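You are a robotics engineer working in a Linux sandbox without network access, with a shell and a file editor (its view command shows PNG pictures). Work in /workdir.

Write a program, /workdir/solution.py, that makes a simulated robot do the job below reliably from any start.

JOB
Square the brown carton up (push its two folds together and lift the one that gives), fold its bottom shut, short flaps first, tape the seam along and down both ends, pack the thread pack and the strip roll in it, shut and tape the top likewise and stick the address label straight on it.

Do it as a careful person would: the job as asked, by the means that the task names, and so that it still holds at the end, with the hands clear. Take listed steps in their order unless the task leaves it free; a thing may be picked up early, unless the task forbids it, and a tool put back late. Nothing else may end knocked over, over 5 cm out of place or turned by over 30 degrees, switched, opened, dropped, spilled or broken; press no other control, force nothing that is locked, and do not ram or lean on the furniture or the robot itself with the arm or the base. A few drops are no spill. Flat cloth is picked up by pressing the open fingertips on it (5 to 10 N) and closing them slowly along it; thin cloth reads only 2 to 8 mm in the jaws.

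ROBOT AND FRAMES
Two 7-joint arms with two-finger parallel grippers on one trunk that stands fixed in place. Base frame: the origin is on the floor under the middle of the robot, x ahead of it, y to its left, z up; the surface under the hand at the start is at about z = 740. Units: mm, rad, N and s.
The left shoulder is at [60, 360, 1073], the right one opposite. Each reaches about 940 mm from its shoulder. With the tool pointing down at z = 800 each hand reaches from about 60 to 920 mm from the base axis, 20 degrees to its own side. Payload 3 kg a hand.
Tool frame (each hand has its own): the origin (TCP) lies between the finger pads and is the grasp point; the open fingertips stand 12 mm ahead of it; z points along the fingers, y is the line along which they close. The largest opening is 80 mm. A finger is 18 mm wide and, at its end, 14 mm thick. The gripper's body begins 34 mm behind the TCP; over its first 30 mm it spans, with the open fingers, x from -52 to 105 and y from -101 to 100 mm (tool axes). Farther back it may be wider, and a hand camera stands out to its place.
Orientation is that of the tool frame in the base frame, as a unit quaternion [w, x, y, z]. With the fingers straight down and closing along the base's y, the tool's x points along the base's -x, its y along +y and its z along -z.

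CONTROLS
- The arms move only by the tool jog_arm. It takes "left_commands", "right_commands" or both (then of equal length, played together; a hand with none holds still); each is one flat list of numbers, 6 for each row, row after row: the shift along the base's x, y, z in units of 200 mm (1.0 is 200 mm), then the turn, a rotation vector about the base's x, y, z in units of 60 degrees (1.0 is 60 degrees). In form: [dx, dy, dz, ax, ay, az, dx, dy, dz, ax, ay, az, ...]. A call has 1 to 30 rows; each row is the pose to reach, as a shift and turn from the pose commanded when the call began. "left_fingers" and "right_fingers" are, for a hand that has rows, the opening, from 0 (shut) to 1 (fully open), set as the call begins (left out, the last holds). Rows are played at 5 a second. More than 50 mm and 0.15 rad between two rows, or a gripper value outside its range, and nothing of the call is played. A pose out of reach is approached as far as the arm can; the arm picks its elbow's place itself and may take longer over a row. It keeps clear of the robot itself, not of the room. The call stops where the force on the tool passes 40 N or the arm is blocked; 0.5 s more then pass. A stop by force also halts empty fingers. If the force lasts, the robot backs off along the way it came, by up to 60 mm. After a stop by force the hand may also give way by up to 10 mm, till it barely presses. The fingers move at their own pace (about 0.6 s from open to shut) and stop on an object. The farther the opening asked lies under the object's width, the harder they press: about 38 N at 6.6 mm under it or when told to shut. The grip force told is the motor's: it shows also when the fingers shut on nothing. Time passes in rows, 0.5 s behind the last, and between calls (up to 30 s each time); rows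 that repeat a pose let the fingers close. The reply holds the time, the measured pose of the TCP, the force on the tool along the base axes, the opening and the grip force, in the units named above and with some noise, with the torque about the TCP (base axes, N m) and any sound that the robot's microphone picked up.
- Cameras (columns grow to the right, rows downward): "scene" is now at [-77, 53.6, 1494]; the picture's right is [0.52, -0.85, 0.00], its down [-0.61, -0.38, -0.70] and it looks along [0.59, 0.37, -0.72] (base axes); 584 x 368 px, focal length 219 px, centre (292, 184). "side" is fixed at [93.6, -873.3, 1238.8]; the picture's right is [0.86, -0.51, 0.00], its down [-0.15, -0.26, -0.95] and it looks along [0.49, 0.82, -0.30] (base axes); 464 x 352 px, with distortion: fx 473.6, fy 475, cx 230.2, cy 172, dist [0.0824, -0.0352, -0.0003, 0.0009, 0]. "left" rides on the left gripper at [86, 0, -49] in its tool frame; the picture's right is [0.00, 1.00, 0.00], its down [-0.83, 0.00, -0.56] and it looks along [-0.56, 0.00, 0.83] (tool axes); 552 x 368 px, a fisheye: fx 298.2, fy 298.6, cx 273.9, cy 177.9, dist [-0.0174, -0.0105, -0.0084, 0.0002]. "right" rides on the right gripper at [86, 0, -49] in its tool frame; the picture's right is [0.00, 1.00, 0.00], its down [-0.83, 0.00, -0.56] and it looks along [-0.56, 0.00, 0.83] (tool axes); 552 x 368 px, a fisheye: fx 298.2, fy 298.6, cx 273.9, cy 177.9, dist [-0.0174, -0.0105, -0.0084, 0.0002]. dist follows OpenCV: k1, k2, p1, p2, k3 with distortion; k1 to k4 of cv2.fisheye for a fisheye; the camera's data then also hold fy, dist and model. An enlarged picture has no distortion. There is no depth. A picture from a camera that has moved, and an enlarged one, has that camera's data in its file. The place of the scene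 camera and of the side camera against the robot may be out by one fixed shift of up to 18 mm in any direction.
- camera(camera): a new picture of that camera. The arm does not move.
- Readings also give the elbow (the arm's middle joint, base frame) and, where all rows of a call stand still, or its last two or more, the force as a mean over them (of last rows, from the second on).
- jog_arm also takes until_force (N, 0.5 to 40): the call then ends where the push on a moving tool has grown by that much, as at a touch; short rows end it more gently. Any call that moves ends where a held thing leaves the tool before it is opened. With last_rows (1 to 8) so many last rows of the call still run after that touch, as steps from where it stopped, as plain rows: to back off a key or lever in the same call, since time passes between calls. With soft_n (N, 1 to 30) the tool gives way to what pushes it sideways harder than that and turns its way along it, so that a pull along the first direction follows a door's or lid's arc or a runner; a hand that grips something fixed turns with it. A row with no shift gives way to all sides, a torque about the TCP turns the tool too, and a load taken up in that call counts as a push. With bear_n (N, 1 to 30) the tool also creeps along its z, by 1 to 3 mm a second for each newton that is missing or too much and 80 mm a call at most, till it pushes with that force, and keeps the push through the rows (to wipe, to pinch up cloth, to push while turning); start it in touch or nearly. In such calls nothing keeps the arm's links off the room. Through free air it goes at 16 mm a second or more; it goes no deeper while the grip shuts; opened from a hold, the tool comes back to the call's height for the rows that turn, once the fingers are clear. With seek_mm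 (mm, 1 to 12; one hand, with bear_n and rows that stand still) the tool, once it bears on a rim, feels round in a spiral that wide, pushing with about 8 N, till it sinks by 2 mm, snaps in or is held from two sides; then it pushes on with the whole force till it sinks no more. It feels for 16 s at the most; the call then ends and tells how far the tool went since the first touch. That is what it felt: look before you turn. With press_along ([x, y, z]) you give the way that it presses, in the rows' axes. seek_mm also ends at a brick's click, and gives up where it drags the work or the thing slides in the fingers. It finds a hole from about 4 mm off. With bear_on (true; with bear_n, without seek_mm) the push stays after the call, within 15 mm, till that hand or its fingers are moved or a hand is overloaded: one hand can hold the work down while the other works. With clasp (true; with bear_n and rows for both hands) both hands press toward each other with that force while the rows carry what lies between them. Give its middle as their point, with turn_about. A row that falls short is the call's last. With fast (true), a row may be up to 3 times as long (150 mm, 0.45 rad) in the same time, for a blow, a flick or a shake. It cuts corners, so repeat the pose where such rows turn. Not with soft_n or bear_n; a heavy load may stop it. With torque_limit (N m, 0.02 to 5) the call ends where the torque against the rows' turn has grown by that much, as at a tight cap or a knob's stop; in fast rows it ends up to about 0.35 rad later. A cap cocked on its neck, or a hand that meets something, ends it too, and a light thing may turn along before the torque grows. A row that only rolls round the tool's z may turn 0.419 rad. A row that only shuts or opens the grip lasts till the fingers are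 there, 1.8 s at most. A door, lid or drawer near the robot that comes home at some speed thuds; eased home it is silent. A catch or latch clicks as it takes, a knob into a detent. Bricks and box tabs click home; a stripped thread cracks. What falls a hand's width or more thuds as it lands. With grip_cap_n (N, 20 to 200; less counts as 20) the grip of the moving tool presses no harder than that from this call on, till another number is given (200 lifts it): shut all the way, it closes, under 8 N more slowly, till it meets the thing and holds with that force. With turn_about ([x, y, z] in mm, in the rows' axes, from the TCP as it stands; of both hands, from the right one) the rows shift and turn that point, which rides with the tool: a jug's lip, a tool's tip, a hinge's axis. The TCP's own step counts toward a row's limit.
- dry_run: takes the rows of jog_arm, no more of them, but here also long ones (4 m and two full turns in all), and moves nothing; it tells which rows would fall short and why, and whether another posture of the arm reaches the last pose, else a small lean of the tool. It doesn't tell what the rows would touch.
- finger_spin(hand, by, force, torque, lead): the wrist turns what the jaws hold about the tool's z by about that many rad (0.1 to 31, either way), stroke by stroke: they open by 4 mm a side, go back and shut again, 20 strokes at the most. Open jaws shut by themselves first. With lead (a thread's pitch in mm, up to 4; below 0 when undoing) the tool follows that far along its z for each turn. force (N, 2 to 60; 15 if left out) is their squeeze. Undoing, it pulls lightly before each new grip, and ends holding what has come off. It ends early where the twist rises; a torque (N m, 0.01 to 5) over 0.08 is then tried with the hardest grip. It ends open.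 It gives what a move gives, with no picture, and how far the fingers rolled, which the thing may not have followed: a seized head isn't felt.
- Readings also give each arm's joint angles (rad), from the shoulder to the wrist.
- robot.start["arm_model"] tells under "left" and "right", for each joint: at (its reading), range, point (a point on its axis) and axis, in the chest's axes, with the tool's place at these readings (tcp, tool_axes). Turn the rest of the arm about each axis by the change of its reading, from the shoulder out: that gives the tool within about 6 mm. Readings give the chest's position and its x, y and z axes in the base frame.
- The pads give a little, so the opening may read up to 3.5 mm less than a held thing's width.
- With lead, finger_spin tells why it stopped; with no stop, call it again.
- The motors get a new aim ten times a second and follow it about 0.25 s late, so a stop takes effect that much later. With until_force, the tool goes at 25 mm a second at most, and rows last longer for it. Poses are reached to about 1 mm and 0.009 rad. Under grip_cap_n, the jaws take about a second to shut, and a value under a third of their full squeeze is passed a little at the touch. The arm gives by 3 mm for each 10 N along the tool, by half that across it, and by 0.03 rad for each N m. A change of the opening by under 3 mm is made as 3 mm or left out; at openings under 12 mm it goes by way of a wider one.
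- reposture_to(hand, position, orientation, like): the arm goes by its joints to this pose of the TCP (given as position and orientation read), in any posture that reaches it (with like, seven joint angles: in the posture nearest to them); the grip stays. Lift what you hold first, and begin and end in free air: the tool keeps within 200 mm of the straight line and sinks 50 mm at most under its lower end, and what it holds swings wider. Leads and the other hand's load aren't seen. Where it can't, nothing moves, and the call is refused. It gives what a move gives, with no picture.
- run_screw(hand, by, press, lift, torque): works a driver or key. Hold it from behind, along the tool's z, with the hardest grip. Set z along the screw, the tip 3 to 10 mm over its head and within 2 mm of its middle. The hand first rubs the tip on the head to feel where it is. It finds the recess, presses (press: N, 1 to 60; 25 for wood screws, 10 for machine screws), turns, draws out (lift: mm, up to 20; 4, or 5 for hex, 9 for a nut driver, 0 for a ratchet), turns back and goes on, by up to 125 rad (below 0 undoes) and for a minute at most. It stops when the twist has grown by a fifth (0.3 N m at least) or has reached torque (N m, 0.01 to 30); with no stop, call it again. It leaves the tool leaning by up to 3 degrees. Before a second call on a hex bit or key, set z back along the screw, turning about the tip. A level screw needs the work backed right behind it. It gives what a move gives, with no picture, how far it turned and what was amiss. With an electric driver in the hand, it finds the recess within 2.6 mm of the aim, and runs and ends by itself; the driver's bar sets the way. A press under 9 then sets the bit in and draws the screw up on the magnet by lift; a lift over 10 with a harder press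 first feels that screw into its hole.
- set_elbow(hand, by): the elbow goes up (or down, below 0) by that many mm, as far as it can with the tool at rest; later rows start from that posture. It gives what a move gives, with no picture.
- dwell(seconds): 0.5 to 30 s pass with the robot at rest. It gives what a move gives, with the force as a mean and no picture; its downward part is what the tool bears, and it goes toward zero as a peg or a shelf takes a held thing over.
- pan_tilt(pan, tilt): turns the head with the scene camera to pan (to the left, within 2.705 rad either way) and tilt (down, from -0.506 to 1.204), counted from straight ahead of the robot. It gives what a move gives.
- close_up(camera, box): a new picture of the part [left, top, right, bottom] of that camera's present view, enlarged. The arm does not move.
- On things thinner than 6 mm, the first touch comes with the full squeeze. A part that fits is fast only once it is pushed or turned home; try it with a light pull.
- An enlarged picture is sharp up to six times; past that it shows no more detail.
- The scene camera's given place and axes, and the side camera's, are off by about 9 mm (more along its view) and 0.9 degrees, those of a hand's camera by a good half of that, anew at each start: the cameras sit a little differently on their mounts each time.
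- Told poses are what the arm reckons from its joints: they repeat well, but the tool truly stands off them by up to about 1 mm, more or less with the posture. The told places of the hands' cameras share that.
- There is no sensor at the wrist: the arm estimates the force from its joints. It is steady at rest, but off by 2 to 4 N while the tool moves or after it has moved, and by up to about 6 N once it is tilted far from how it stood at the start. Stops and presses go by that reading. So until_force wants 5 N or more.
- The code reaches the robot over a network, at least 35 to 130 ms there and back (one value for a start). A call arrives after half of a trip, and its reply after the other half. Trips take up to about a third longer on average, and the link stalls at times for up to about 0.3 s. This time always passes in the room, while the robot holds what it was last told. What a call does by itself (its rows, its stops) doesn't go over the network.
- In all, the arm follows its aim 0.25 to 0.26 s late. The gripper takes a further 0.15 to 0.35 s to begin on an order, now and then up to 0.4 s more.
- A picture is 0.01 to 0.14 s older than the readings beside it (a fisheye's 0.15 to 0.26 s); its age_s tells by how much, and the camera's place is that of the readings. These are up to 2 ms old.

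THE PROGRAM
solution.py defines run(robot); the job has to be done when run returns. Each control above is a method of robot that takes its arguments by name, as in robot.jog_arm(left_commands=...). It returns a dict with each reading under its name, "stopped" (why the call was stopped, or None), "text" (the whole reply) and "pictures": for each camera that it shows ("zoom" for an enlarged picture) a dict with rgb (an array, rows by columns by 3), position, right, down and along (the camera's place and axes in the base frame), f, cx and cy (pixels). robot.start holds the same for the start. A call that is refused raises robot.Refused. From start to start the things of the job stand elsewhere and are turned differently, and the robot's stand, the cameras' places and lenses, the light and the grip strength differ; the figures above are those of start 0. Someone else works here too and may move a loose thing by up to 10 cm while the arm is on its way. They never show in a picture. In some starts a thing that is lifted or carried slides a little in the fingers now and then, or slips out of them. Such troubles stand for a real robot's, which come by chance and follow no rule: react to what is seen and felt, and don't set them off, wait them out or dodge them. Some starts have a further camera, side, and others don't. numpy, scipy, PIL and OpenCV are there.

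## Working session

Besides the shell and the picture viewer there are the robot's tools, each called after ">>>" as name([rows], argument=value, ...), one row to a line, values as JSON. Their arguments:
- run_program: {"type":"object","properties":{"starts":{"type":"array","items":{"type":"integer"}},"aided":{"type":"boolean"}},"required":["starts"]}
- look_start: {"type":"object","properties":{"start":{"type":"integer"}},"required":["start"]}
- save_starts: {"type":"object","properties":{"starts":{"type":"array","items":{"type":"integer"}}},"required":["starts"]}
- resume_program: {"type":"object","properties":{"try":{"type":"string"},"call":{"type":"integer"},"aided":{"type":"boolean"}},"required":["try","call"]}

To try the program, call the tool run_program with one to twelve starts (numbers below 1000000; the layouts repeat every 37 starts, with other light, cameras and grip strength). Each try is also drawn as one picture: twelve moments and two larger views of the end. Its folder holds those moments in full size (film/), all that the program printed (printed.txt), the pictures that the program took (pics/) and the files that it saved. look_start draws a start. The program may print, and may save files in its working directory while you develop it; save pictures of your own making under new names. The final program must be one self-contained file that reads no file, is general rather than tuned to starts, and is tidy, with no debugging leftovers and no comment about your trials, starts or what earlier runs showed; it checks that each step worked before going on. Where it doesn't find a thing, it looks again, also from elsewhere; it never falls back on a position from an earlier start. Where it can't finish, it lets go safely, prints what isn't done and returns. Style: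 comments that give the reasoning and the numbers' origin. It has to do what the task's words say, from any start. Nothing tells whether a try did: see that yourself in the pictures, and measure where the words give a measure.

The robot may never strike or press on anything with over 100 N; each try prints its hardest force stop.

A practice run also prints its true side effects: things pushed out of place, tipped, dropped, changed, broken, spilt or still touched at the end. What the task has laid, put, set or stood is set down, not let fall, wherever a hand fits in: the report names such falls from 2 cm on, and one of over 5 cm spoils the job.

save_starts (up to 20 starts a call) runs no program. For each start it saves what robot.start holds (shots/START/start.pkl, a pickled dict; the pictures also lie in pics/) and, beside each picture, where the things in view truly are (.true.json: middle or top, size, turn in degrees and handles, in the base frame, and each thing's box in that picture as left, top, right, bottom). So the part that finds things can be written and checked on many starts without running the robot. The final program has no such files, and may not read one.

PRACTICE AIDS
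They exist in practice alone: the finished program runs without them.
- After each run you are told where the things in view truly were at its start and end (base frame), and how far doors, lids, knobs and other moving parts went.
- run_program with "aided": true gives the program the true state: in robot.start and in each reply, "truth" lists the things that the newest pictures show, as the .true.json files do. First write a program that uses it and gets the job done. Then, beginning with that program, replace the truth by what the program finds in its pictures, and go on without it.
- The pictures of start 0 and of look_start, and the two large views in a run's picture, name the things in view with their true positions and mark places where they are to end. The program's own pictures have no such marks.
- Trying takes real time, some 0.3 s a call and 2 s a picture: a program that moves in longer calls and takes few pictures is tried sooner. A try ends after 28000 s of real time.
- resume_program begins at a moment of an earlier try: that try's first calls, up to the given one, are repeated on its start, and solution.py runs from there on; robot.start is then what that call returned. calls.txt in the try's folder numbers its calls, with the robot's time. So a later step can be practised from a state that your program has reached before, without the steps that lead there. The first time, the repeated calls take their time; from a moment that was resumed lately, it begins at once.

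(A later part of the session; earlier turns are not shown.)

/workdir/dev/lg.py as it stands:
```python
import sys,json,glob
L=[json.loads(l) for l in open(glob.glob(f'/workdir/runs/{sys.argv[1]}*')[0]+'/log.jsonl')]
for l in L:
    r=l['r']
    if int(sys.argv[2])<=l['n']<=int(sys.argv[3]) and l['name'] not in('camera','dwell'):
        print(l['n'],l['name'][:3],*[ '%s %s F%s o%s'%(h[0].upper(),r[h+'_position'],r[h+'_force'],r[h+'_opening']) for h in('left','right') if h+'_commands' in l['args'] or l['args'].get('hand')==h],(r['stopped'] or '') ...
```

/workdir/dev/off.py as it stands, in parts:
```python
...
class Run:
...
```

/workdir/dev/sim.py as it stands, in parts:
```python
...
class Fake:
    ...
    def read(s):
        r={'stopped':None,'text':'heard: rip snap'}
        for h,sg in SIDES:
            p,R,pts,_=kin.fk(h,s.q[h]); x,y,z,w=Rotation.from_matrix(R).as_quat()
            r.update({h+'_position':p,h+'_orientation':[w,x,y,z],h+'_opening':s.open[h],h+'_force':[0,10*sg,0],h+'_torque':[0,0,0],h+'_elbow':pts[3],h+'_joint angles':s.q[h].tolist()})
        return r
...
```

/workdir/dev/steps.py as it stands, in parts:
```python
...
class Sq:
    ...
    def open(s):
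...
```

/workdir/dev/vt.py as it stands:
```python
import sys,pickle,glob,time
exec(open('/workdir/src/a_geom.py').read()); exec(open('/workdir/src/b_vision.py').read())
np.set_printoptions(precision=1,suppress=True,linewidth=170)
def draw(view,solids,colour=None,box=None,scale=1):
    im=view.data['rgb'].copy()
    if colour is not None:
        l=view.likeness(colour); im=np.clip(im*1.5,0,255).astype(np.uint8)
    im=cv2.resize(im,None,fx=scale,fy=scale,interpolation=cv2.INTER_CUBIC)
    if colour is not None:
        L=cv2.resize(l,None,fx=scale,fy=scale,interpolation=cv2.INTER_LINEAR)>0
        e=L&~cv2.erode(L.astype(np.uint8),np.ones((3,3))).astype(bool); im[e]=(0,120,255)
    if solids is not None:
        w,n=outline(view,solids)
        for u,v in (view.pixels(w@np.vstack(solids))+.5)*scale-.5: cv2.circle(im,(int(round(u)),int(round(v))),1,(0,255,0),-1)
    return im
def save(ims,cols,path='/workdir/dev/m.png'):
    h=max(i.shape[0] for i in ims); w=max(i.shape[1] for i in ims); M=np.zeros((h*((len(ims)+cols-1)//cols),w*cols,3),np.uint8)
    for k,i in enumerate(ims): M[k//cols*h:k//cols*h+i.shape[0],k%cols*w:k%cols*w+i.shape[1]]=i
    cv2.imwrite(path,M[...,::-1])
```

```bash
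cd /workdir; cat src/c_things.py src/e_plan.py; cat dev/off.py dev/mont.py
```

```text
# ---------------------------------------------------------------- the things

class Lie:
    """One way in which a thing may lie: its solids (z from the floor), the yaws to try when looking for it,
    and the width that the jaws read when the TCP is at the height `grip`, `back` behind its origin."""

    def __init__(self, solids, yaws, width=None, grip=None, plate=None, back=0):
        self.solids, self.yaws, self.width, self.grip, self.plate, self.back = solids, yaws, width, grip, plate, back


class Thing:
    """What to look for: its colour, the hand that looks at it from `back` before and `above` over it, and
    its lies: first the usual one, then any that it may fall into."""

    def __init__(self, name, colour, hand, back, above, *lies):
        self.name, self.colour, self.hand, self.back, self.lies = name, colour, hand, back, lies
        self.solids = lies[0].solids
        self.top = max(s[:, 2].max() for s in self.solids)
        self.look_height = self.top + above


def gun_lie(roll, pitch, height, back):
    """The gun's handle, roll, tape and side plate: rolled about the handle, the head raised by `pitch`.
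    It is gripped so far `back` along the handle."""
    tape = vec(*((x, y, z) for x, y in ((118, 50), (168, -45), (189, -37)) for z in (-24, 24)))
    parts = (block((-114, 17), (-11, 11), (-13, 13)), drum(73, 25, 53, (-24, 24)), tape,
             vec((0, 34, -27), (105, 34, -27), (180, -40, -27), (0, -21, -27)))
    *solids, plate = (part @ rot(X, -roll) @ rot(Y, pitch) + (TABLE + height) * Z for part in parts)
    return Lie(solids, ALL_ROUND, 22, TABLE + height - back * sin(pitch), plate, back * cos(pitch))


ANY_YAW, ALL_ROUND = range(-90, 90, 5), range(-125, 235, 5)     # the latter as the right wrist can turn
# At yaw 0 the flat carton's folds lie left and right, and its bottom flaps point at the robot. It has
# two layers, each a long wall (200, flaps out to 116) and a short one (140, flaps out to 112).
FLAT = Thing("carton", brown, LEFT, 114, 290, Lie(
    [block((-116, 116), (-170, 30), (749, 752.5)), block((-112, 112), (30, 170), (744, 749)),
     block((-116, 116), (-30, 170), (740, 743.5)), block((-112, 112), (-170, -30), (742, 746))], ANY_YAW))
# The goods are held by their top 14 mm, as the hand's body doesn't fit into the carton.
PACK = Thing("thread pack", purple, LEFT, 35, 190,
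             Lie([block((-52.5, 52.5), (-19, 19), (740, 790))], ANY_YAW, 37, 788),
             Lie([block((-52.5, 52.5), (-25, 25), (740, 778))], ANY_YAW, 49, 777))
# Of the roll, the orange parts beside its paper band.
ROLL = Thing("strip roll", orange, LEFT, 35, 190,
             Lie([drum(0, 0, 26.7, (774, 790))], [0], 52.4, 788),
             Lie([drum(0, 0, 26.7, ends) @ rot(X, 90) + 766.7 * Z for ends in ((-25, -9), (9, 25))], ANY_YAW, 49, 786))
# Of the gun, its red handle and hub, about the place where the handle is gripped.
GUN = Thing("tape gun", red, RIGHT, 60, 220, Lie(
    [block((-114, 17), (-10.5, 10.5), (757, 783)), drum(71.5, 26.5, 36.5, (797, 799))], ANY_YAW, 22, 770))
ON_PLATE, FLIPPED, ON_ROLLER = gun_lie(0, 0, 30, 0), gun_lie(180, 4, 25, 85), gun_lie(90, 7, 25, 45)
# On its roll it is a wheel, and may stop anywhere between tail down and head down.
ON_ROLL = [gun_lie(-90, pitch, 53 - 73 * sin(pitch) + 25 * cos(pitch), 45) for pitch in (21, 0, -24)]
ON_HEAD = gun_lie(-90, -48, 126, 85)
FALLEN_GUN = Thing("fallen tape gun", red_or_tape, RIGHT, 124, 316, ON_PLATE, FLIPPED, ON_ROLLER, *ON_ROLL, ON_HEAD)
LABEL = Thing("address label", white, LEFT, 50, 170, Lie([block((-57, 57), (-38, 38), (814.5, 815))], range(-60, 61, 5)))
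THINGS = (FLAT, PACK, ROLL, GUN, LABEL)
GUN_BODY = [block((-116, 10), (-11, 11), (740, 781)), drum(69, 26, 57, (740, 798)), block((60, 192), (-52, 0), (740, 798))]
FEEDER = [block((-57, 86), (-60, 60), (740, 815))]

CARD, SLOT = 3.5, 3     # the card's thickness, and what a flap is narrower than its wall on each side
HALF_LONG, HALF_WIDE = 100 + CARD, 70 + CARD      # the squared carton's outside
LONG_HINGE, SHORT_HINGE, FLAP = 46, 42, 70      # hinges from the middle of the walls, and a flap's length
ON_FLAPS, ON_BOTTOM = 856.0, 787.75     # height of that middle, bottom up on open flaps and upright


def opened(angle, upper, lower):
    """The opened carton about its middle, the seam along x, with this angle between its walls and its
    flaps (two short, two long) at those angles: 0 is in line with the wall and 90 is shut."""
    walls, flaps, short_side = [], [], 70 * vec(cos(angle), sin(angle), 0)
    for i, (middle, way, half, hinge) in enumerate(((100 * X, angle - 90, 70, SHORT_HINGE), (-100 * X, angle + 90, 70, SHORT_HINGE),
                                                    (short_side, 90, 100, LONG_HINGE), (-short_side, -90, 100, LONG_HINGE))):
        walls.append(placed(block((0, CARD), (-half, half), (-hinge, hinge)), (*middle[:2], way)))
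        for bend, mirror in ((upper[i], 1), (lower[i], -1)):
            flap = block((-CARD / 2, CARD / 2), (SLOT - half, half - SLOT), (0, FLAP)) @ rot(Y, bend) + vec(CARD / 2, 0, hinge)
            flaps.append(placed(flap * (1, 1, mirror), (*middle[:2], way)))
    return [np.vstack(walls), *flaps]


def standing(middle, place, flaps):
    """The carton on its open top flaps or on its shut bottom, by the height of its middle."""
    return [placed(s + middle * Z, place) for s in opened(90, flaps, [0 if middle == ON_FLAPS else 90] * 4)]


def tube(place, angle):
    """The carton on its front wall, the side walls at this angle to the table."""
    middle = vec(0, -70 * cos(angle), TABLE + CARD + 70 * sin(angle))
    return [placed(s @ vec(-Y, Z, -X) + middle, place) for s in opened(angle, [0] * 4, [0] * 4)]

# ---------------------------------------------------------------- room on the table

PITCH = 4
CELLS = grid((200, 1000), (-520, 700), PITCH)


def footprint(solids, places):
    mask = np.zeros(CELLS.shape[:2], np.uint8)
    for place in places:
        for solid in solids:
            corners = np.rint((placed(solid, place)[:, :2] - CELLS[0, 0]) / PITCH).astype(np.int32)
            cv2.fillConvexPoly(mask, cv2.convexHull(corners[:, ::-1].copy()), 1)
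    return mask > 0


def distance(mask):
    return PITCH * cv2.distanceTransform(np.uint8(~mask), cv2.DIST_L2, 5).clip(0, 1000)


def along(route):
    return [a + (b - a) * k for a, b in zip(route, route[1:]) for k in np.linspace(0, 1, 12)]


def drag_route(start, goal, obstacles):
    """Slide first, round a corner that keeps the flat carton clear of the obstacles, then turn."""
    room, unturned = distance(obstacles), vec(*goal[:2], start[2])

    def merit(corner):
        gaps = [min(room[footprint(FLAT.solids, [p])].min(), 30) for p in along([start, corner, unturned])]
        return np.mean(gaps) + 3 * min(gaps) - (np.linalg.norm(corner - start) + np.linalg.norm(unturned - corner)) / 100

    corners = [start + (unturned - start) * (a, b, 0) for a, b in ((0.5, 0.5), (0.6, 0.1), (1, 0), (0.1, 0.6), (0, 1))]
    return [start, max(corners, key=merit), unturned, goal]


def hand_solids(opening):
    """Seen from above at yaw 0: the open fingers, and the body with its camera."""
    return ([block((-9, 9), (side * opening / 2, side * (opening / 2 + 20)), (0,)) for side in (1, -1)],
            [block((-31, 31), (-101, 101), (0,)), block((-105, 52), (-20, 20), (0,))])

import glob,json,os
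exec(open('/workdir/dev/vt.py').read())
for f in('c_things','d_arms','e_plan'): exec(open(f'/workdir/src/{f}.py').read())
def loadpic(f):
    p=json.load(open(f+'.json')); p['rgb']=cv2.imread(f+'.png')[...,::-1].copy(); return p
class Run:
    def __init__(s,r):
        s.dir=(glob.glob(f'/workdir/runs/{r}') or glob.glob(f'/workdir/runs/{r}*'))[0]; s.L=[json.loads(l) for l in open(s.dir+'/log.jsonl')]
        pics=sorted(f[:-4] for f in glob.glob(s.dir+'/pics/*.png') if not os.path.basename(f).startswith('000'))
        cams=[l for l in s.L if l['name']=='camera']; s.pic={l['n']:(f,l['args']['camera']) for l,f in zip(cams,pics[-len(cams):])}
        s.cam={c:Camera() for c in('scene','left','right')}
        st=sorted(glob.glob(s.dir+'/state_*.pkl') or glob.glob('/workdir/runs/109_'+s.dir.split('_')[-1]+'/state_*.pkl') or glob.glob('/workdir/runs/07[79]_'+s.dir.split('_')[-1]+'/state_*.pkl'),key=lambda f:int(f.split('_')[-1][:-4]))[-1]
        for c,(t,m) in pickle.load(open(st,'rb'))[1]['cams'].items(): s.cam[c].tint,s.cam[c].mount=t,m
    def now(s,n):
        d={}
        for l in s.L:
            if l['n']<=n: d.update(l['r'])
        return d
    def truth(s,n): return {t['name']:t for t in s.now(n)['truth']}
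    def view(s,n):
        f,c=s.pic[n]; return View(loadpic(f),s.cam[c],s.now(n).get(c+'_opening') if c!='scene' else None)
import sys,glob
from PIL import Image, ImageDraw
# usage: mont.py out cols scale files...
out,cols,sc=sys.argv[1],int(sys.argv[2]),float(sys.argv[3]); fs=sys.argv[4:]
ims=[Image.open(f).convert('RGB') for f in fs]
ims=[im.resize((int(im.width*sc),int(im.height*sc)),Image.LANCZOS) for im in ims]
w=max(i.width for i in ims); h=max(i.height for i in ims)
M=Image.new('RGB',(w*cols,h*((len(ims)+cols-1)//cols)))
for i,im in enumerate(ims):
    ImageDraw.Draw(im).text((3,3),fs[i].split('/')[-1][:-4],fill=(255,255,0))
    M.paste(im,((i%cols)*w,(i//cols)*h))
M.save(out)
```

```bash
cd /workdir; cat src/d_arms.py
```

```text
# ---------------------------------------------------------------- moving

def mirrored(pose):
    """The right hand's twin of a pose of the left hand."""
    flip = np.diag([1.0, -1.0, 1.0])
    return flip @ pose[0], flip @ pose[1] @ flip


def pair(pose):
    return {LEFT: pose, RIGHT: mirrored(pose)}


class Arms:
    """The robot's controls in terms of poses: (position, rotation matrix), either of which may be None
    to keep it. With `at`, poses are given in the axes of a thing that stands at that place."""

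    def __init__(self, robot):
        self.robot, self.now, self.heard = robot, dict(robot.start), ""
        self.aim = {hand: self.pose(hand) for hand, _ in SIDES}

    def call(self, name, **arguments):
        reply = getattr(self.robot, name)(**arguments)
        self.now.update(reply)
        self.heard += "".join(line for line in reply["text"].splitlines() if line.startswith("heard"))
        return reply

    def pose(self, hand):
        w, x, y, z = self.now[hand + "_orientation"]
        return vec(*self.now[hand + "_position"]), Rotation.from_quat([x, y, z, w]).as_matrix()

    def opening(self, hand):
        return self.now[hand + "_opening"]

    def force(self, hand):
        return vec(*self.now[hand + "_force"])

    @staticmethod
    def absolute(pose, at, last):
        return (last[0] if pose[0] is None else placed(pose[0], at),
                last[1] if pose[1] is None else rot(Z, at[2]) @ pose[1])

    def move(self, *waypoints, at=(0, 0, 0), step=40, turn=8, hold=0, fingers=None, **options):
        """Moves straight through the waypoints ({hand: pose}) by at most `step` and `turn` a row, and
        waits `hold` rows. True if a touch that was asked for ended it."""
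        hands = [hand for hand, _ in SIDES if any(hand in w for w in waypoints)]
        rows = [{hand: self.aim[hand] for hand in hands}]
        for waypoint in waypoints:
            ways = {}
            for hand, (p, r) in rows[-1].items():
                to_p, to_r = self.absolute(waypoint.get(hand, (None, None)), at, (p, r))
                ways[hand] = p, r, to_p - p, Rotation.from_matrix(to_r @ r.T).as_rotvec()
            count = max(1, int(np.ceil(max(max(np.linalg.norm(shift) / step, np.degrees(np.linalg.norm(spin)) / turn)
                                           for _, _, shift, spin in ways.values()) - 1e-6)))
            rows += [{hand: (p + shift * k, Rotation.from_rotvec(spin * k).as_matrix() @ r)
                      for hand, (p, r, shift, spin) in ways.items()} for k in np.arange(1, count + 1) / count]
        rows = rows[1:] + rows[-1:] * hold
        if fingers is not None:
            options.update({hand + "_fingers": min(fingers / 80, 1) for hand in hands})
        for part in np.array_split(np.array(rows), np.ceil(len(rows) / 30)):
            for hand in hands:
                p0, r0 = self.aim[hand]
                options[hand + "_commands"] = [float(v) for p, r in (row[hand] for row in part) for v in (
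                    *(p - p0) / 200, *Rotation.from_matrix(r @ r0.T).as_rotvec() / (np.pi / 3))]
            reply = self.call("jog_arm", **options)
            self.aim.update(part[-1])
            if reply["stopped"]:
                self.aim = {hand: self.pose(hand) for hand, _ in SIDES}
                if "as much as was asked" in reply["stopped"]:
                    return True
                raise Trouble(reply["stopped"])
            for hand in hands:
                if "out of reach" in reply["text"] and np.linalg.norm(self.pose(hand)[0] - self.aim[hand][0]) > 5:
                    self.aim[hand] = self.pose(hand)
                    raise Trouble(f"the {hand} hand doesn't reach its pose")
        return False

    def go(self, hand, *poses, **options):
        return self.move(*({hand: pose} for pose in poses), **options)

    def shift(self, hands, by, **options):
        return self.move({hand: (self.aim[hand][0] + by, None) for hand in hands}, **options)

    def rise(self, hands, height):
        ways = {hand: (vec(*self.aim[hand][0][:2], height), None) for hand in hands if self.aim[hand][0][2] < height - 1}
        if ways:
            self.move(ways)

    def grip(self, hand, opening, **options):
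        self.go(hand, (None, None), fingers=opening, hold=4, **options)
        return self.opening(hand)

    def tuck(self):
        """Raises the left elbow, which brings it in, away from the wall."""
        if self.now["left_elbow"][1] > 320:
            self.call("set_elbow", hand=LEFT, by=150)

    def solve(self, hand, pose, like):
        """The joint angles for this pose that Newton's method reaches from those in `like`."""
        model, angles = self.now["arm_model"][hand], vec(*like)
        for _ in range(25):
            turn, origin, points, axes = np.eye(3), vec(*self.now["chest position"]), [], []
            for point, axis, change in zip(model["point"], model["axis"], angles - model["at"]):
                points.append(turn @ point + origin)
                axes.append(turn @ axis)
                spin = rot(axis, np.degrees(change))
                origin, turn = origin + turn @ (point - spin @ point), turn @ spin
            tcp = turn @ model["tcp"] + origin
            miss = np.r_[(pose[0] - tcp) / 1000, Rotation.from_matrix(pose[1] @ model["tool_axes"] @ turn.T).as_rotvec()]
            slopes = np.hstack([np.cross(axes, tcp - points) / 1000, axes]).T
            step = slopes.T @ np.linalg.solve(slopes @ slopes.T + 1e-4 * np.eye(6), miss)
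            angles = np.clip(angles + step / max(1, np.abs(step).max() / 0.4), *np.transpose(model["range"]))
        return angles.tolist()

    def swing(self, hand, pose, like, at=(0, 0, 0)):
        """Goes by the joints. The posture is given exactly, which leaves the arm no choice of elbow."""
        position, turn = pose = self.absolute(pose, at, self.aim[hand])
        x, y, z, w = Rotation.from_matrix(turn).as_quat().tolist()
        reply = self.call("reposture_to", hand=hand, position=position.tolist(), orientation=[w, x, y, z],
                          like=self.solve(hand, pose, like))
        self.aim[hand] = pose
        if reply["stopped"]:
            self.aim = {hand: self.pose(hand) for hand, _ in SIDES}
            raise Trouble(reply["stopped"])

    def hover(self, hand, position, yaw=0):
        """Swings to there with the fingers down, or as far that way as the arm reaches at that height.
        Straight moves that turn the hand, or that raise the upper arm through the vertical, carry the elbow
        outward, and the wall is near. So the shoulder stays square, or turns inward where the upper arm
        leans ahead (from 560 out at z = 1040, nearer when lower)."""
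        side, height = dict(SIDES)[hand], position[2]
        across, ahead = 360 - side * position[1], position[0] - 60
        inward = np.arctan2(across, ahead)
        out = min(np.hypot(across, ahead), np.interp(height, (900, 1110), (800, 735)))
        position = vec(60 + out * np.cos(inward), side * (360 - out * np.sin(inward)), height)
        shoulder = max(inward + 0.2, 0) * (out > 560 + 0.7 * (height - 1040))
        try:
            self.swing(hand, (position, down(yaw)), [shoulder, 0, inward - shoulder, 2.2, 0, 1, inward + side * np.radians(yaw)])
        except self.robot.Refused:      # a swing needs more room beside the other arm than a straight move
            self.go(hand, (position, down(yaw)))


# Postures (the same numbers serve either arm). All keep the elbow in, as there is a wall on the left.
PUSHING = [0.1, -0.12, -0.1, 2.71, 0.6, 0.65, -2.1]
CLASPING = [0.18, 0.3, 0.01, 2.6, 1.97, 1.18, -0.59]
TIPPING = [0.14, 0.44, -0.03, 2.5, 2.0, 1.5, -1.4]
FOLDING = [0.1, 0.4, 0.0, 2.4, 1.6, 1.3, 0.3]
TAPING = [0.45, 1.0, -0.4, 1.3, 2.0, 1.57, 1.4]
PEELING = [-0.06, 0.64, 0.33, 1.9, -2.04, 0.69, 0.45]


# ---------------------------------------------------------------- poses of the hands at the carton
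# A fingertip ends 12 beyond the TCP and is 18 wide, hence the 12s and 9s.

def from_hinge(across, height):
    """A point of the carton's cross-section while it is pushed open, from the left hinge of its bottom wall."""
    return vec(0, 100 - across, TABLE + 3.5 + height)


def pusher(angle, press, lift, lean):
    """The left hand against the foot of the left wall, leaning away so that the wall misses its body."""
    finger, side = vec(sin(lean), -cos(lean)), vec(cos(lean), sin(lean))
    height = -2.5 + 12 * cos(lean) + 9 * sin(lean)
    tip, body = vec(0, height) + 9 * side + 12 * finger, vec(0, height) + 50 * side - 45 * finger
    by_tip = -tip[0] - 3.5 * sin(angle) - np.tan(np.radians(lean)) * min(tip[1], 0)
    by_body = (vec(-sin(angle), cos(angle)) @ body - 3.5) / sin(angle)
    return from_hinge(min(by_tip, by_body) + press, height + lift), rot(X, -lean) @ down(-90)


def lifter(angle, press, lift=0):
    """The right hand with the edge of its fingertips in the groove of the right fold, which rises as the
    carton opens. Flat, it must push on the upper layer alone: a push on the lower one holds the carton shut."""
    lean = np.interp(angle, (10, 50), (25, 0))
    edge = vec(200, lift + np.interp(angle, (10, 30), (1.3, 0))) + (140 - press) * vec(cos(angle), sin(angle))
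    tcp = edge + 12 * vec(sin(lean), cos(lean)) + 9 * vec(cos(lean), -sin(lean))
    return from_hinge(*tcp), rot(X, lean) @ down(90)


def bender(angle, press, gap):
    """The right hand astride that fold, 50 open: one fingertip on the top wall, one at the side wall."""
    square, lean = min(angle, 90), np.interp(angle, (100, 125), (15, 0))
    height = 140 * sin(square) + 3.5 + gap - 50 * sin(15)
    fold = vec(200 + 140 * cos(square) + 3.5 * sin(square), 140 * sin(square) - 3.5 * cos(square))
    across = max(fold[0] - (fold[1] - height) * np.tan(np.radians(15)), 200 + (3.5 + height * cos(square)) / sin(square))
    upper = (vec(across - press, height) + 50 * vec(-cos(15), sin(15))
             + 140 * vec(cos(angle) - cos(square), sin(angle) - sin(square)))
    tcp = upper - 25 * vec(-cos(lean), sin(lean)) + 12 * vec(sin(lean), cos(lean))
    return from_hinge(*tcp), rot(X, lean) @ down()


def slanted(out, height, slant):
    """Both hands from the sides, fingertips at this place, `slant` off the vertical, cameras on top."""
    turn = rot(X, -slant) @ down(90)
    return pair((vec(0, out, height) - 12 * turn[:, 2], turn))


def at_long_flaps(middle, out, up, slant):
    return slanted(71.75 + out, middle + LONG_HINGE + up, slant)


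def spreading(angle):
    """Fingertips (out, up from the hinge), slanted by 45, that bend a long flap outward by this angle:
    first the finger's side leads the flap's edge, then its tip takes over, 50 from the hinge."""
    along, normal = vec(sin(angle), cos(angle)), vec(-cos(angle), sin(angle))
    if angle < 45:
        return (FLAP * along + 1.75 * normal - np.interp(angle, (0, 45), (13, 20)) * vec(sin(45), cos(45))
                - 9 * vec(cos(45), -sin(45)))
    return 50 * along + (1.75 + 9 * cos(angle - 45)) * normal


def folding(angle, reach=50):
    """Fingertips, slanted by 70, that hold a long flap at this angle from outside."""
    along, normal = vec(-sin(angle), cos(angle)), vec(cos(angle), sin(angle))
    if angle < -70:
        return FLAP * along + 1.75 * normal - (FLAP - reach) * vec(sin(70), cos(70)) + 9 * vec(cos(70), -sin(70))
    return reach * along + (1.75 + 9 * abs(cos(angle + 70))) * normal


def peeling(skew):
    """Fingers that dip by 38 towards the label's end, `skew` off its length, closing on its faces."""
    ahead, up = rot(Y, 38) @ X, rot(Y, 38) @ Z
    finger = rot(up, skew) @ ahead
    return np.column_stack([np.cross(up, finger), up, finger])


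GUN_GRIP = 6                # the gun is gripped as near its heavy head as the roll leaves room for a finger
ROLLER = (172.0, 37.5)      # its roller from that grip: along the handle, and across it
GUN_SPOT = (500, -250)      # right of the work place, with room for the gun to turn all round
GUN_TILT = 35               # held level, its weight would swivel it between the pads of a weak grip


def gun_tilted(place, tilt=GUN_TILT, lift=30):
    """The hand's pose that raises the gun's tail, its head being `lift` over the table. The wrist can't
    tilt a gun whose head points left or back, so that one is held level."""
    tilt *= np.interp(place[2], (45, 90), (1, 0))
    return placed(vec(130 * (1 - cos(tilt)), 0, 770 + lift + 170 * sin(tilt)), place), down(place[2]) @ rot(Y, tilt)


def gun_lifting(place):
    """The table bears the head till the gun is tilted. The arm reaches that pose only up to x = 690."""
    near = vec(min(place[0], 650), *place[1:])
    return [*(gun_tilted(place + k * (near - place), k * GUN_TILT, 3) for k in np.linspace(0, 1, 5)), gun_tilted(near)]


def gun_route(start, end):
    """Poses that bring the lifted gun from before one place to before another. It is heavy enough to knock
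    things over if it falls, so its head stays low, and it turns only at its spot."""
    turning = [(*GUN_SPOT, yaw) for yaw in np.linspace(start[2], end[2], 7)]
    return [gun_tilted(place) for place in ((GUN_SPOT[0], *start[1:]), *turning, (GUN_SPOT[0], *end[1:]))]


GUN_RISING = [gun_tilted((*GUN_SPOT, -90), tilt) for tilt in np.linspace(GUN_TILT, 90, 5)]      # till it hangs


def roller_in_hand(length, seat):
    return rot(Y, seat[0]) @ -vec(length, ROLLER[1], 0) + seat[1] * Z


def gun_pose(roller, lean, length=ROLLER[0], seat=(0, 0), force=np.zeros(3)):
    """The right hand's pose that puts the gun's roller there, level, the handle leaning towards the robot by
    `lean`. Arm and grip give by 0.3 mm/N and 0.04 rad/N m, so the pose lies deeper by what `force` takes."""
    handle = vec(sin(lean), 0, -cos(lean))
    turn = np.column_stack([-handle, np.cross(-Y, handle), Y]) @ rot(Y, -seat[0])
    lever = turn @ roller_in_hand(length, seat)
    return (roller - lever - 0.3 * force,
            Rotation.from_rotvec(-0.04 * np.cross(lever, force) / 1000).as_matrix() @ turn)
```

```bash
cd /workdir; cat > /tmp/m.py <<'E'
exec(open('/workdir/dev/off.py').read())
r=Run('120_start1023')
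print(' '.join(r.pic[n][0]+'.png' for n in (412,426,445,453,461,465,508,522,530,534,540) if n in r.pic))
E
python3 dev/mont.py /tmp/a.png 3 0.85 $(python3 /tmp/m.py); python3 dev/lg.py 120_start1023 400 470 | cut -c1-210
```

```text
402 jog L [700.9, 171.4, 788.7] F[1.6, -0.7, 0.4] o54.7 
403 jog L [700.7, 171.3, 788.3] F[0.4, 0.0, 0.3] o36.9 
404 jog L [700.7, 171.5, 812.9] F[0.9, 0.5, -3.0] o36.9 
405 jog L [701.0, 171.9, 995.5] F[1.7, 0.3, -1.8] o36.9 
406 rep L [608.3, 111.3, 1005.3] F[-1.7, 1.0, -0.2] o25.1 stopped (left hand): the held thing left the tool; the comma
407 jog L [608.8, 111.9, 1004.1] F[0.7, 1.0, -0.1] o0.4 
409 rep L [510.6, 59.6, 1000.3] F[1.9, 1.0, -0.7] o0.4 
410 jog L [503.8, 59.4, 990.3] F[-0.2, 0.5, -0.7] o80.2 
413 jog L [504.1, 59.9, 1034.1] F[-0.8, 0.0, -1.3] o80.2 
414 rep L [451.3, 214.2, 1133.8] F[0.5, -1.1, 0.1] o80.2 
415 rep R [451.5, -93.9, 1133.5] F[0.0, -2.8, 0.7] o80.2 
416 jog L [450.5, 173.4, 1134.0] F[1.8, -0.1, -1.5] o80.2 R [451.1, -53.5, 1134.1] F[0.5, -2.4, 0.5] o80.2 
421 rep L [400.0, 360.3, 1080.1] F[0.7, -1.0, -1.7] o80.2 
422 rep R [399.6, -359.7, 1080.3] F[1.3, -1.6, 1.1] o80.2 
423 rep L [574.0, 111.9, 979.5] F[0.1, 0.2, 0.7] o80.2 
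424 jog L [573.9, 111.9, 979.5] F[0.0, -0.1, 0.7] o80.2 
427 pan 
428 rep L [399.7, 360.1, 1080.3] F[-0.3, -0.4, -0.6] o80.2 
429 rep R [399.7, -360.0, 1080.2] F[1.3, -1.4, 1.2] o80.2 
432 pan 
433 rep L [399.8, 360.1, 1080.3] F[-0.2, -0.4, -0.4] o80.2 
434 rep R [399.8, -360.0, 1080.2] F[1.3, -1.4, 1.3] o80.2 
437 jog L [559.9, 279.7, 1180.6] F[0.6, -0.4, 0.2] o80.2 R [559.0, -280.2, 1180.7] F[1.0, -1.5, 0.4] o80.2 
442 rep L [579.1, 115.0, 979.6] F[-1.3, -0.8, -0.3] o80.2 
443 jog L [579.1, 114.0, 979.6] F[-0.5, -1.3, -1.3] o80.2 
446 rep L [612.5, 109.4, 979.7] F[0.5, 0.1, -0.4] o80.2 
447 jog L [611.9, 110.1, 824.4] F[-0.2, -0.9, 0.0] o38.0 
448 jog L [651.7, 109.2, 801.5] F[-5.0, -0.8, 4.9] o0.0 
449 jog L [651.5, 110.5, 974.2] F[-0.4, 0.4, -1.3] o0.0 
450 rep L [616.8, 110.2, 979.6] F[0.3, -2.1, -0.1] o0.0 
451 jog L [617.0, 110.3, 979.6] F[-0.1, -1.7, -0.5] o80.2 
454 rep L [649.8, 111.6, 979.2] F[-0.5, 0.1, 0.8] o80.2 
455 jog L [650.1, 111.2, 824.2] F[-0.4, -2.2, 0.0] o44.8 
456 jog L [684.8, 91.7, 801.4] F[-3.7, 1.8, 4.2] o0.0 
457 jog L [684.2, 91.4, 974.5] F[0.1, -0.8, -0.5] o0.0 
458 rep L [649.6, 91.8, 979.9] F[0.5, -0.2, -1.0] o0.0 
459 jog L [649.7, 91.8, 979.8] F[0.5, -0.2, -1.0] o79.8 
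462 rep L [691.5, 105.4, 978.2] F[-2.7, -2.8, -0.1] o79.8 
463 jog L [691.4, 106.5, 843.1] F[-0.2, -0.3, 0.0] o54.7 
466 jog L [691.2, 106.5, 788.1] F[-0.5, -0.4, 0.9] o54.7 
467 jog L [691.2, 106.5, 788.1] F[-0.2, -0.4, 1.1] o36.9 
468 jog L [690.9, 106.5, 812.9] F[-1.3, 0.2, -2.6] o36.9 
469 jog L [690.9, 106.3, 995.2] F[-0.7, -1.0, -1.7] o36.9 
470 rep L [475.9, 69.8, 994.9] F[2.4, 0.2, -0.8] o36.9 
```

View /tmp/a.png

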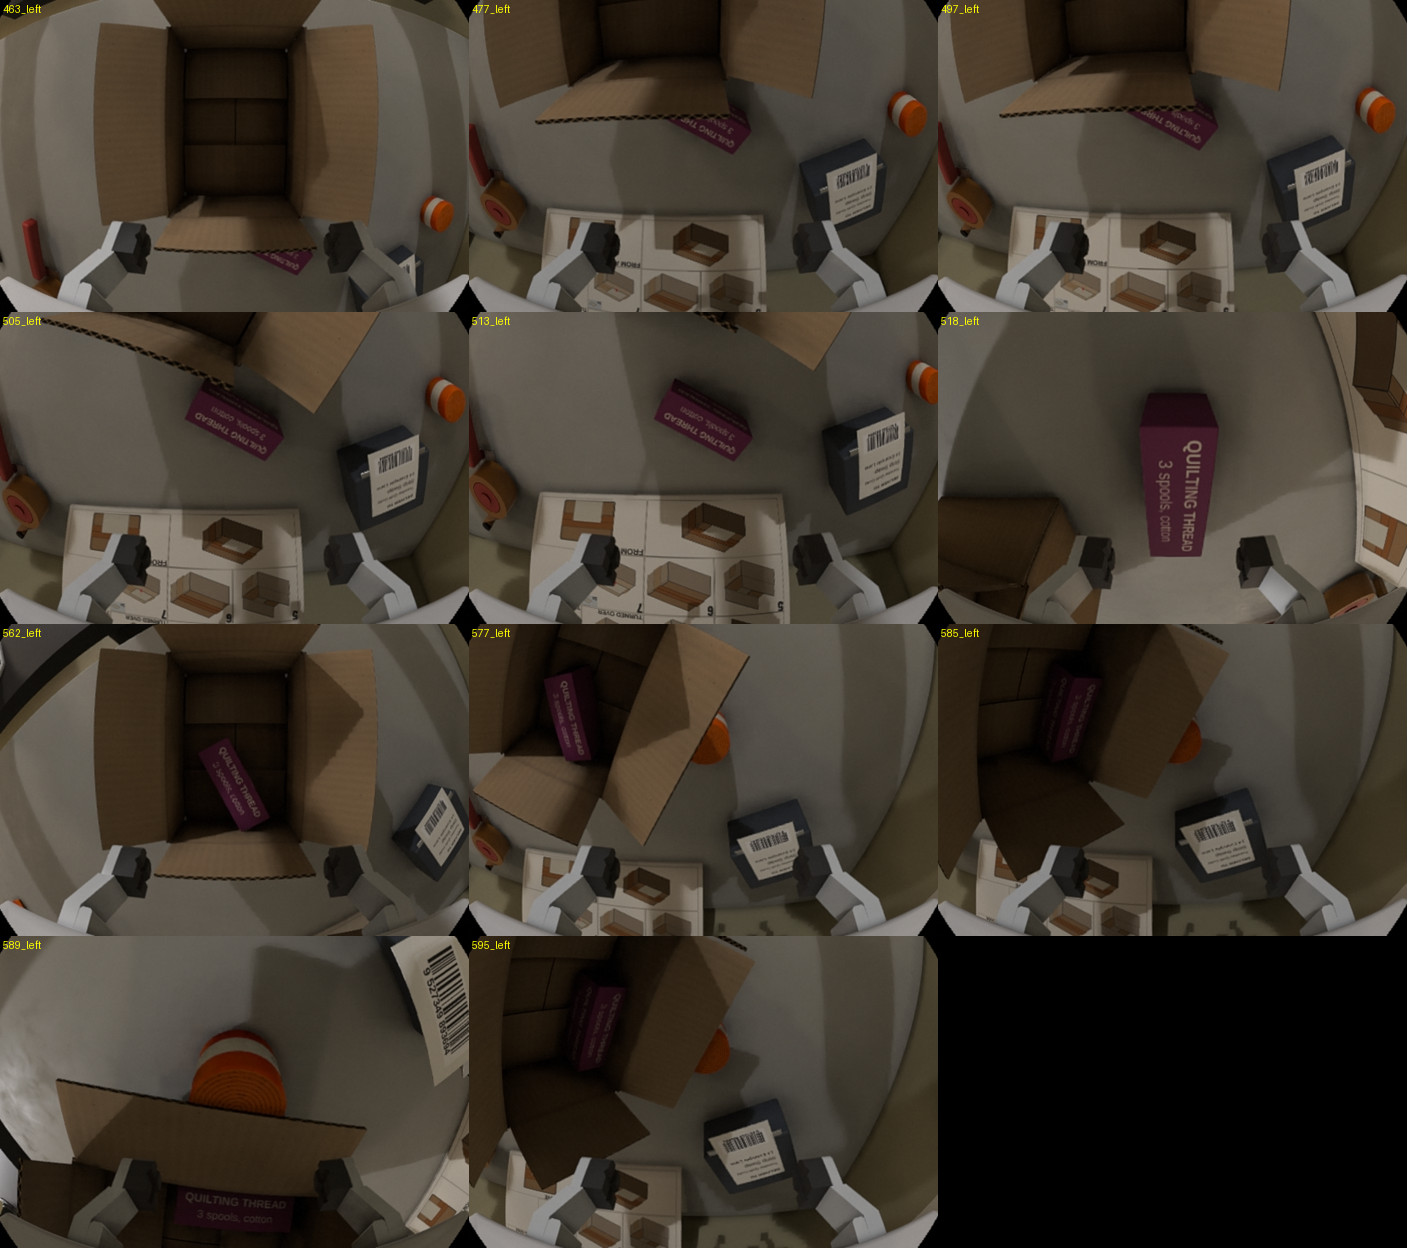

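```bash
cd /workdir; grep -l DRAW runs/1[012]*/printed.txt; grep -h DRAW runs/11[8]*/printed.txt runs/120*/printed.txt | head -20; grep -n "self.take(\|draw_out(\|self.room(\|roomiest(" src/f_job.py; cat dev/multi.py; cat dev/exp_fallen.py | head -40; cat dev/mk.py
```

```text
runs/107_start14/printed.txt
runs/109_start1/printed.txt
runs/109_start11/printed.txt
runs/109_start14/printed.txt
runs/109_start18/printed.txt
runs/109_start22/printed.txt
runs/109_start24/printed.txt
runs/109_start27/printed.txt
runs/109_start6/printed.txt
runs/114_start24/printed.txt
runs/115_start33/printed.txt
runs/116_start24/printed.txt
runs/117_start24/printed.txt
runs/118_start2023/printed.txt
runs/119_start2001/printed.txt
runs/120_start1023/printed.txt
  #422 DRAW thread pack [652.9 192.8 -89.5] 
  #430 DRAW thread pack [633.5 158.8 -89.7] 
  #438 DRAW thread pack [652.9 128.2 -89.9] 
  #446 DRAW thread pack [651.   92.4 -89.9] 
  #445 DRAW thread pack [612.  109.9  58.3] 
  #453 DRAW thread pack [650.2 111.6  58.6] 
  #522 DRAW strip roll [540.9 218.1  -0. ] 
217:    def roomiest(self, thing, spots, opening):
222:        parts = list(zip(self.room(thing), hand_solids(opening), (12, 20)))
233:        return self.roomiest(thing, [(*placed(-15 * (thing is PACK) * X, (*place[:2], yaw))[:2], yaw)
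236:    def draw_out(self, thing, place):
238:        arms, solids, room = self.arms, self.lie[thing].solids, np.minimum(*self.room(thing))
241:        (x, y, yaw), _ = self.roomiest(thing, [(*place[:2], yaw) for yaw in LEFT_YAWS], 0)
259:                self.draw_out(thing, place)
331:            self.take(thing)
344:                place, position, yaw = self.take(thing)
634:            _, position, _ = self.take(thing)
714:                self.take(GUN)
719:            self.take(GUN)
850:            self.take(GUN)
# multi.py STEP run:call ... < body(exp) : one solution.py for several resumes (picked by the clock)
import sys,glob,os,json
os.system('python3 /workdir/dev/mk.py 12')
s=open('/workdir/solution.py').read(); cases={}
for a in sys.argv[2:]:
    r,c=a.split(':'); d=glob.glob('/workdir/runs/'+r)[0]
    clock=[json.loads(l) for l in open(d+'/log.jsonl')][int(c)-1]; assert clock['n']==int(c)
    cases[clock['r']['clock']]=(d+'/state_%s.pkl'%sys.argv[1],int(c))
s=s.replace("    job = Job(robot); first = 0\n","    global RESUME, CALL\n    RESUME, CALL = CASES[min(CASES, key=lambda c: abs(c - robot.start['clock']))]\n    job = Job(robot); first = 0\n")
s=s.replace("    for i, (what, step) in enumerate(job.steps()):\n        if i < first","""    A = pickle.load(open(RESUME.rsplit('/', 1)[0] + '/aims.pkl', 'rb')); job.arms.aim = A[max(n for n in A if n <= CALL)]; DEV['n'] = CALL
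    try: exp(job, job.arms); print('EXP OK')
    except (Trouble, robot.Refused) as e:
        import traceback; traceback.print_exc(limit=-4, file=sys.stdout); print('FAILED', e, '@', DEV['n'])
    return print(' ' * 3000, 'END')
    for i, (what, step) in enumerate(job.steps()):\n        if i < first""")
s+='\nCASES=%r\n'%cases+open('/workdir/dev/drops.py').read()+sys.stdin.read()
open('/workdir/solution.py','w').write(s); compile(s,'s','exec')
def exp(job, arms):
    job.carton = job.bench.copy(); job.middle = ON_FLAPS
    place = job.where[GUN]; (x, y, yaw), _ = job.grip_on(GUN, place); job.home[GUN] = place, vec(x, y, 770), yaw
    job.fallen.add(GUN); job.where[GUN] = vec(*arms.pose(RIGHT)[0][:2], 0)
    job.seal(ON_FLAPS)
# usage: mk.py [final] | mk.py until [run step]
import sys,glob,pickle,os
src=''.join(open(f).read() for f in sorted(glob.glob('/workdir/src/*.py')))
if sys.argv[1]=='final':
    src=''.join(l for l in src.splitlines(True) if 'dbg(' not in l)
else:
    res=None
    if len(sys.argv)>2:
        res=glob.glob('/workdir/runs/%s*/state_%s.pkl'%(sys.argv[2],sys.argv[3]))[0]; print(res,'call',pickle.load(open(res,'rb'))[3])
    src+='\nRESUME=%r; UNTIL=%s; LETGO=%s; QUIET=True; OFFSET=%s\n'%(res,sys.argv[1],bool(os.environ.get("LETGO")),os.environ.get("OFF",0))+open('/workdir/dev/hook.py').read()
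open('/workdir/solution.py','w').write(src); compile(src,'solution.py','exec')
```

```bash
cd /workdir; sed -n 420,560p src/f_job.py
```

```text
            return {hand: arms.absolute(pose, (*place[:2], place[2] - twist), None) for hand, pose in poses.items()}

        for hand, side in SIDES:
            arms.hover(hand, pressing(route[0], 1000)[hand][0] + 80 * side * Y, route[0][2] - twist - 90 * side)
        arms.move(pressing(route[0], 900), pressing(route[0], 780), fingers=50)
        arms.move(pressing(route[0], 769), step=6)
        arms.move(pressing(route[0], 759), step=2)      # slowly: the table under it doesn't give
        for start, end in zip(route, route[1:]):
            change = end - start
            count = int(np.ceil(max(np.linalg.norm(change[:2]) / 80, abs(change[2]) / 14)))
            for k in range(count):
                arms.tuck()
                arms.move(pressing(start + change * (k + 1) / count, 759), step=20, turn=4)
        arms.shift(BOTH, 30 * Z, step=15)
        arms.move({hand: (arms.aim[hand][0] + vec(0, 60 * side, 70), None) for hand, side in SIDES})
        self.rest()
        self.where[FLAT] = route[-1]

    def measure_walls(self, angle):
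        return self.measure(887, lambda place, n: tube(place, n[0]), [angle], [15])[0]

    def push_open(self):
        """Pushes the folds together and lifts the right one till the walls stand upright. Let go, they sink
        back more than half way."""
        arms, flat = self.arms, self.where[FLAT]
        self.carton = vec(*placed(70 * Y, flat)[:2], flat[2])

        def between(angle, press, lift=0, lean=None):
            lean = np.interp(angle, (15, 45), (10, 25)) if lean is None else lean
            return {LEFT: pusher(angle, press, lift + np.interp(angle, (8, 16), (0, 3)), lean), RIGHT: lifter(angle, press, lift)}

        arms.swing(LEFT, between(2, -20, 150)[LEFT], PUSHING, at=self.carton)
        arms.hover(RIGHT, placed(vec(0, -200, 1000), flat), 90)
        arms.move(between(2, -20, 50), at=self.carton, fingers=50)
        arms.move(between(2, -20, 8), at=self.carton, step=15)
        # The arms give by 10.5 each at the 25 N that it takes; the higher the fold, the less is needed.
        arms.move(between(2, -20), between(2, 10.5), at=self.carton, step=4, hold=2)
        dbg(self, "squeeze", arms.force(LEFT), arms.force(RIGHT))
        arms.move(*(between(a, np.interp(a, (8, 14, 22, 45, 90), (10.5, 7, 4, 3, 2)))
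                    for a in (3.5, 5, 6.5, 8, 10, 12, 14, 16, 19, *range(22, 91, 4))), at=self.carton, hold=1)
        dbg(self, "up", arms.force(LEFT), arms.force(RIGHT))
        arms.move(*(between(a, np.interp(a, (30, 50), (-4, 0)), lean=25) for a in range(85, 29, -5)), at=self.carton)
        arms.move({hand: (arms.aim[hand][0] + vec(0, 25 * side, 5), None) for hand, side in SIDES}, step=8)

    def square_up(self):
        """Opens the carton, then bends it past square so that it stays."""
        arms = self.arms
        self.push_open()
        angle = self.measure_walls(35)
        start = self.carton

        def slid(poses, a):
            """The carton slides over to the work place before the right hand begins to bear on it."""
            by = np.interp(a, (angle, 72), (0, self.bench[1] - start[1])) * Y
            return {hand: (position + by, turn) for hand, (position, turn) in poses.items()}

        def press(a):
            return np.interp(a, (22, 45, 90, 100), (3, 2, 1.5, 0))

        def astride(a):
            return bender(a, press(a), np.interp(a, (angle, angle + 7, 75, 90, 105, 125), (0, 2, 1, -6, -5, -1)))

        arms.swing(LEFT, pusher(angle, -25, 150, 25), PUSHING, at=start)
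        arms.hover(RIGHT, placed(bender(angle, -32, 160)[0], start), start[2])
        arms.move({LEFT: pusher(angle, -25, 40, 25), RIGHT: bender(angle, -32, 55)}, at=start, fingers=50)
        arms.move({LEFT: pusher(angle, -10, 1.5, 25), RIGHT: bender(angle, -32, 0)}, at=start, step=10)
        arms.move({LEFT: pusher(angle, 2.5, 1.5, 25), RIGHT: bender(angle, 2.5, 0)}, at=start, step=6)
        dbg(self, "astride", arms.force(LEFT), arms.force(RIGHT))
        arms.move(*(slid({LEFT: pusher(a, press(a), 1.5, 25), RIGHT: astride(a)}, a) for a in (*np.arange(angle + 5, 87, 5), 89, 93)),
                  at=start, step=14, hold=1)
        dbg(self, "square", arms.force(LEFT), arms.force(RIGHT))
        arms.shift([LEFT], 12 * Y, step=3)
        arms.shift([LEFT], vec(0, 18, 5))
        arms.shift([LEFT], vec(0, 30, 200))
        self.carton = vec(*placed((self.bench[1] - start[1]) * Y, start)[:2], start[2])
        furthest = 130      # held there for 30 s, the creases come back to square
        for _ in range(3):
            arms.go(RIGHT, *(astride(a) for a in np.linspace(95, furthest, 9)), at=self.carton, step=13, hold=1)
            arms.call("dwell", seconds=30)
            dbg(self, "bent", arms.force(RIGHT))
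            arms.go(RIGHT, *(bender(a, press(a), np.interp(a, (95, 125), (2, -1))) for a in np.linspace(furthest - 4, 95, 8)),
                    at=self.carton, step=13, hold=1)
            arms.shift([RIGHT], vec(0, -30, 50), step=15)
            left = self.measure_walls(90)
            if left > 87.5:
                return
            # Not yet square: the right hand alone presses on the top wall and draws it over again.
            furthest = min(furthest + 90 - left, 138)
            self.rest([LEFT])
            position, turn = bender(90, -5, 0)
            position = position + vec(0, 140 * -cos(left), 140 * (sin(left) - 1))
            arms.go(RIGHT, (position + 100 * Z, turn), (position + 20 * Z, turn), at=self.carton, fingers=50)
            arms.go(RIGHT, (position - 5 * Z, turn), at=self.carton, step=4, hold=1)
        raise Trouble("the carton doesn't stay square")

    # ------------------------------------------------------------ turning the carton

    def tip(self, half, heights, contact, pitch, opening, like=None, by=90):
        """Clasps the carton between the fingertips of both hands, lifts it, tips it away `by` degrees
        and sets it down at the work place. `heights` are its middle's before, on the way and after;
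        `contact` is the fingers' place (x, z) from that middle, and `pitch` their turn at the start."""
        arms, start, end = self.arms, self.carton, self.bench

        def clasp(share, height, squeeze):
            place = start + (end - start) * share
            tipped = rot(Z, place[2]) @ rot(Y, by * share)
            turn = rot(Y, pitch) @ rot(X, -80) @ down(90)
            poses = pair((vec(contact[0], half - squeeze, contact[1]) - turn @ vec(9, 0, 12), turn))
            return {hand: (vec(*place[:2], height) + tipped @ p, tipped @ r) for hand, (p, r) in poses.items()}

        before, lifted, after = heights
        if like:
            for hand, pose in clasp(0, before + 200, -60).items():
                arms.swing(hand, pose, like)
        arms.move(clasp(0, before + 110, -35), fingers=opening)
        arms.move(clasp(0, before, -20), step=25)
        arms.move(clasp(0, before, 8), step=4, hold=2)
        dbg(self, "clasp", arms.force(LEFT), arms.force(RIGHT))
        if arms.force(LEFT)[1] - arms.force(RIGHT)[1] < 12:
            raise Trouble("the carton isn't between the hands")
        arms.move(clasp(0, before + 10, 8), *(clasp(k, lifted, 8) for k in np.linspace(0, 1, 7)), clasp(1, after + 10, 8),
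                  step=12, turn=5)
        arms.move(clasp(1, after, 8), step=4, hold=1)
        arms.move(clasp(1, after, -8), step=4)
        arms.move(clasp(1, after, -35), clasp(1, after + 110, -45), step=30)
        self.carton = end.copy()

    def stand_up(self):
        self.tip(HALF_LONG, (TABLE + HALF_WIDE, 893, ON_FLAPS + 2), (0, 25), -45, 70, CLASPING)
        self.carton[2] = 90     # the seam now runs across
        if np.abs(self.measure_flaps(ON_FLAPS, 0, 0)).max() > 20:
            raise Trouble("the carton doesn't stand on its flaps")

    def turn_over(self):
        self.tip(HALF_WIDE, (ON_FLAPS, 905, TABLE + HALF_LONG), (0, 0), -90, 50, TIPPING)
        self.tip(HALF_WIDE, (TABLE + HALF_LONG, 905, ON_BOTTOM), (-26, 15), -90, 50)
        if np.abs(self.measure_flaps(ON_BOTTOM, 0, 0)).max() > 25:
            raise Trouble("the carton doesn't stand upright")

    # ------------------------------------------------------------ folding
```

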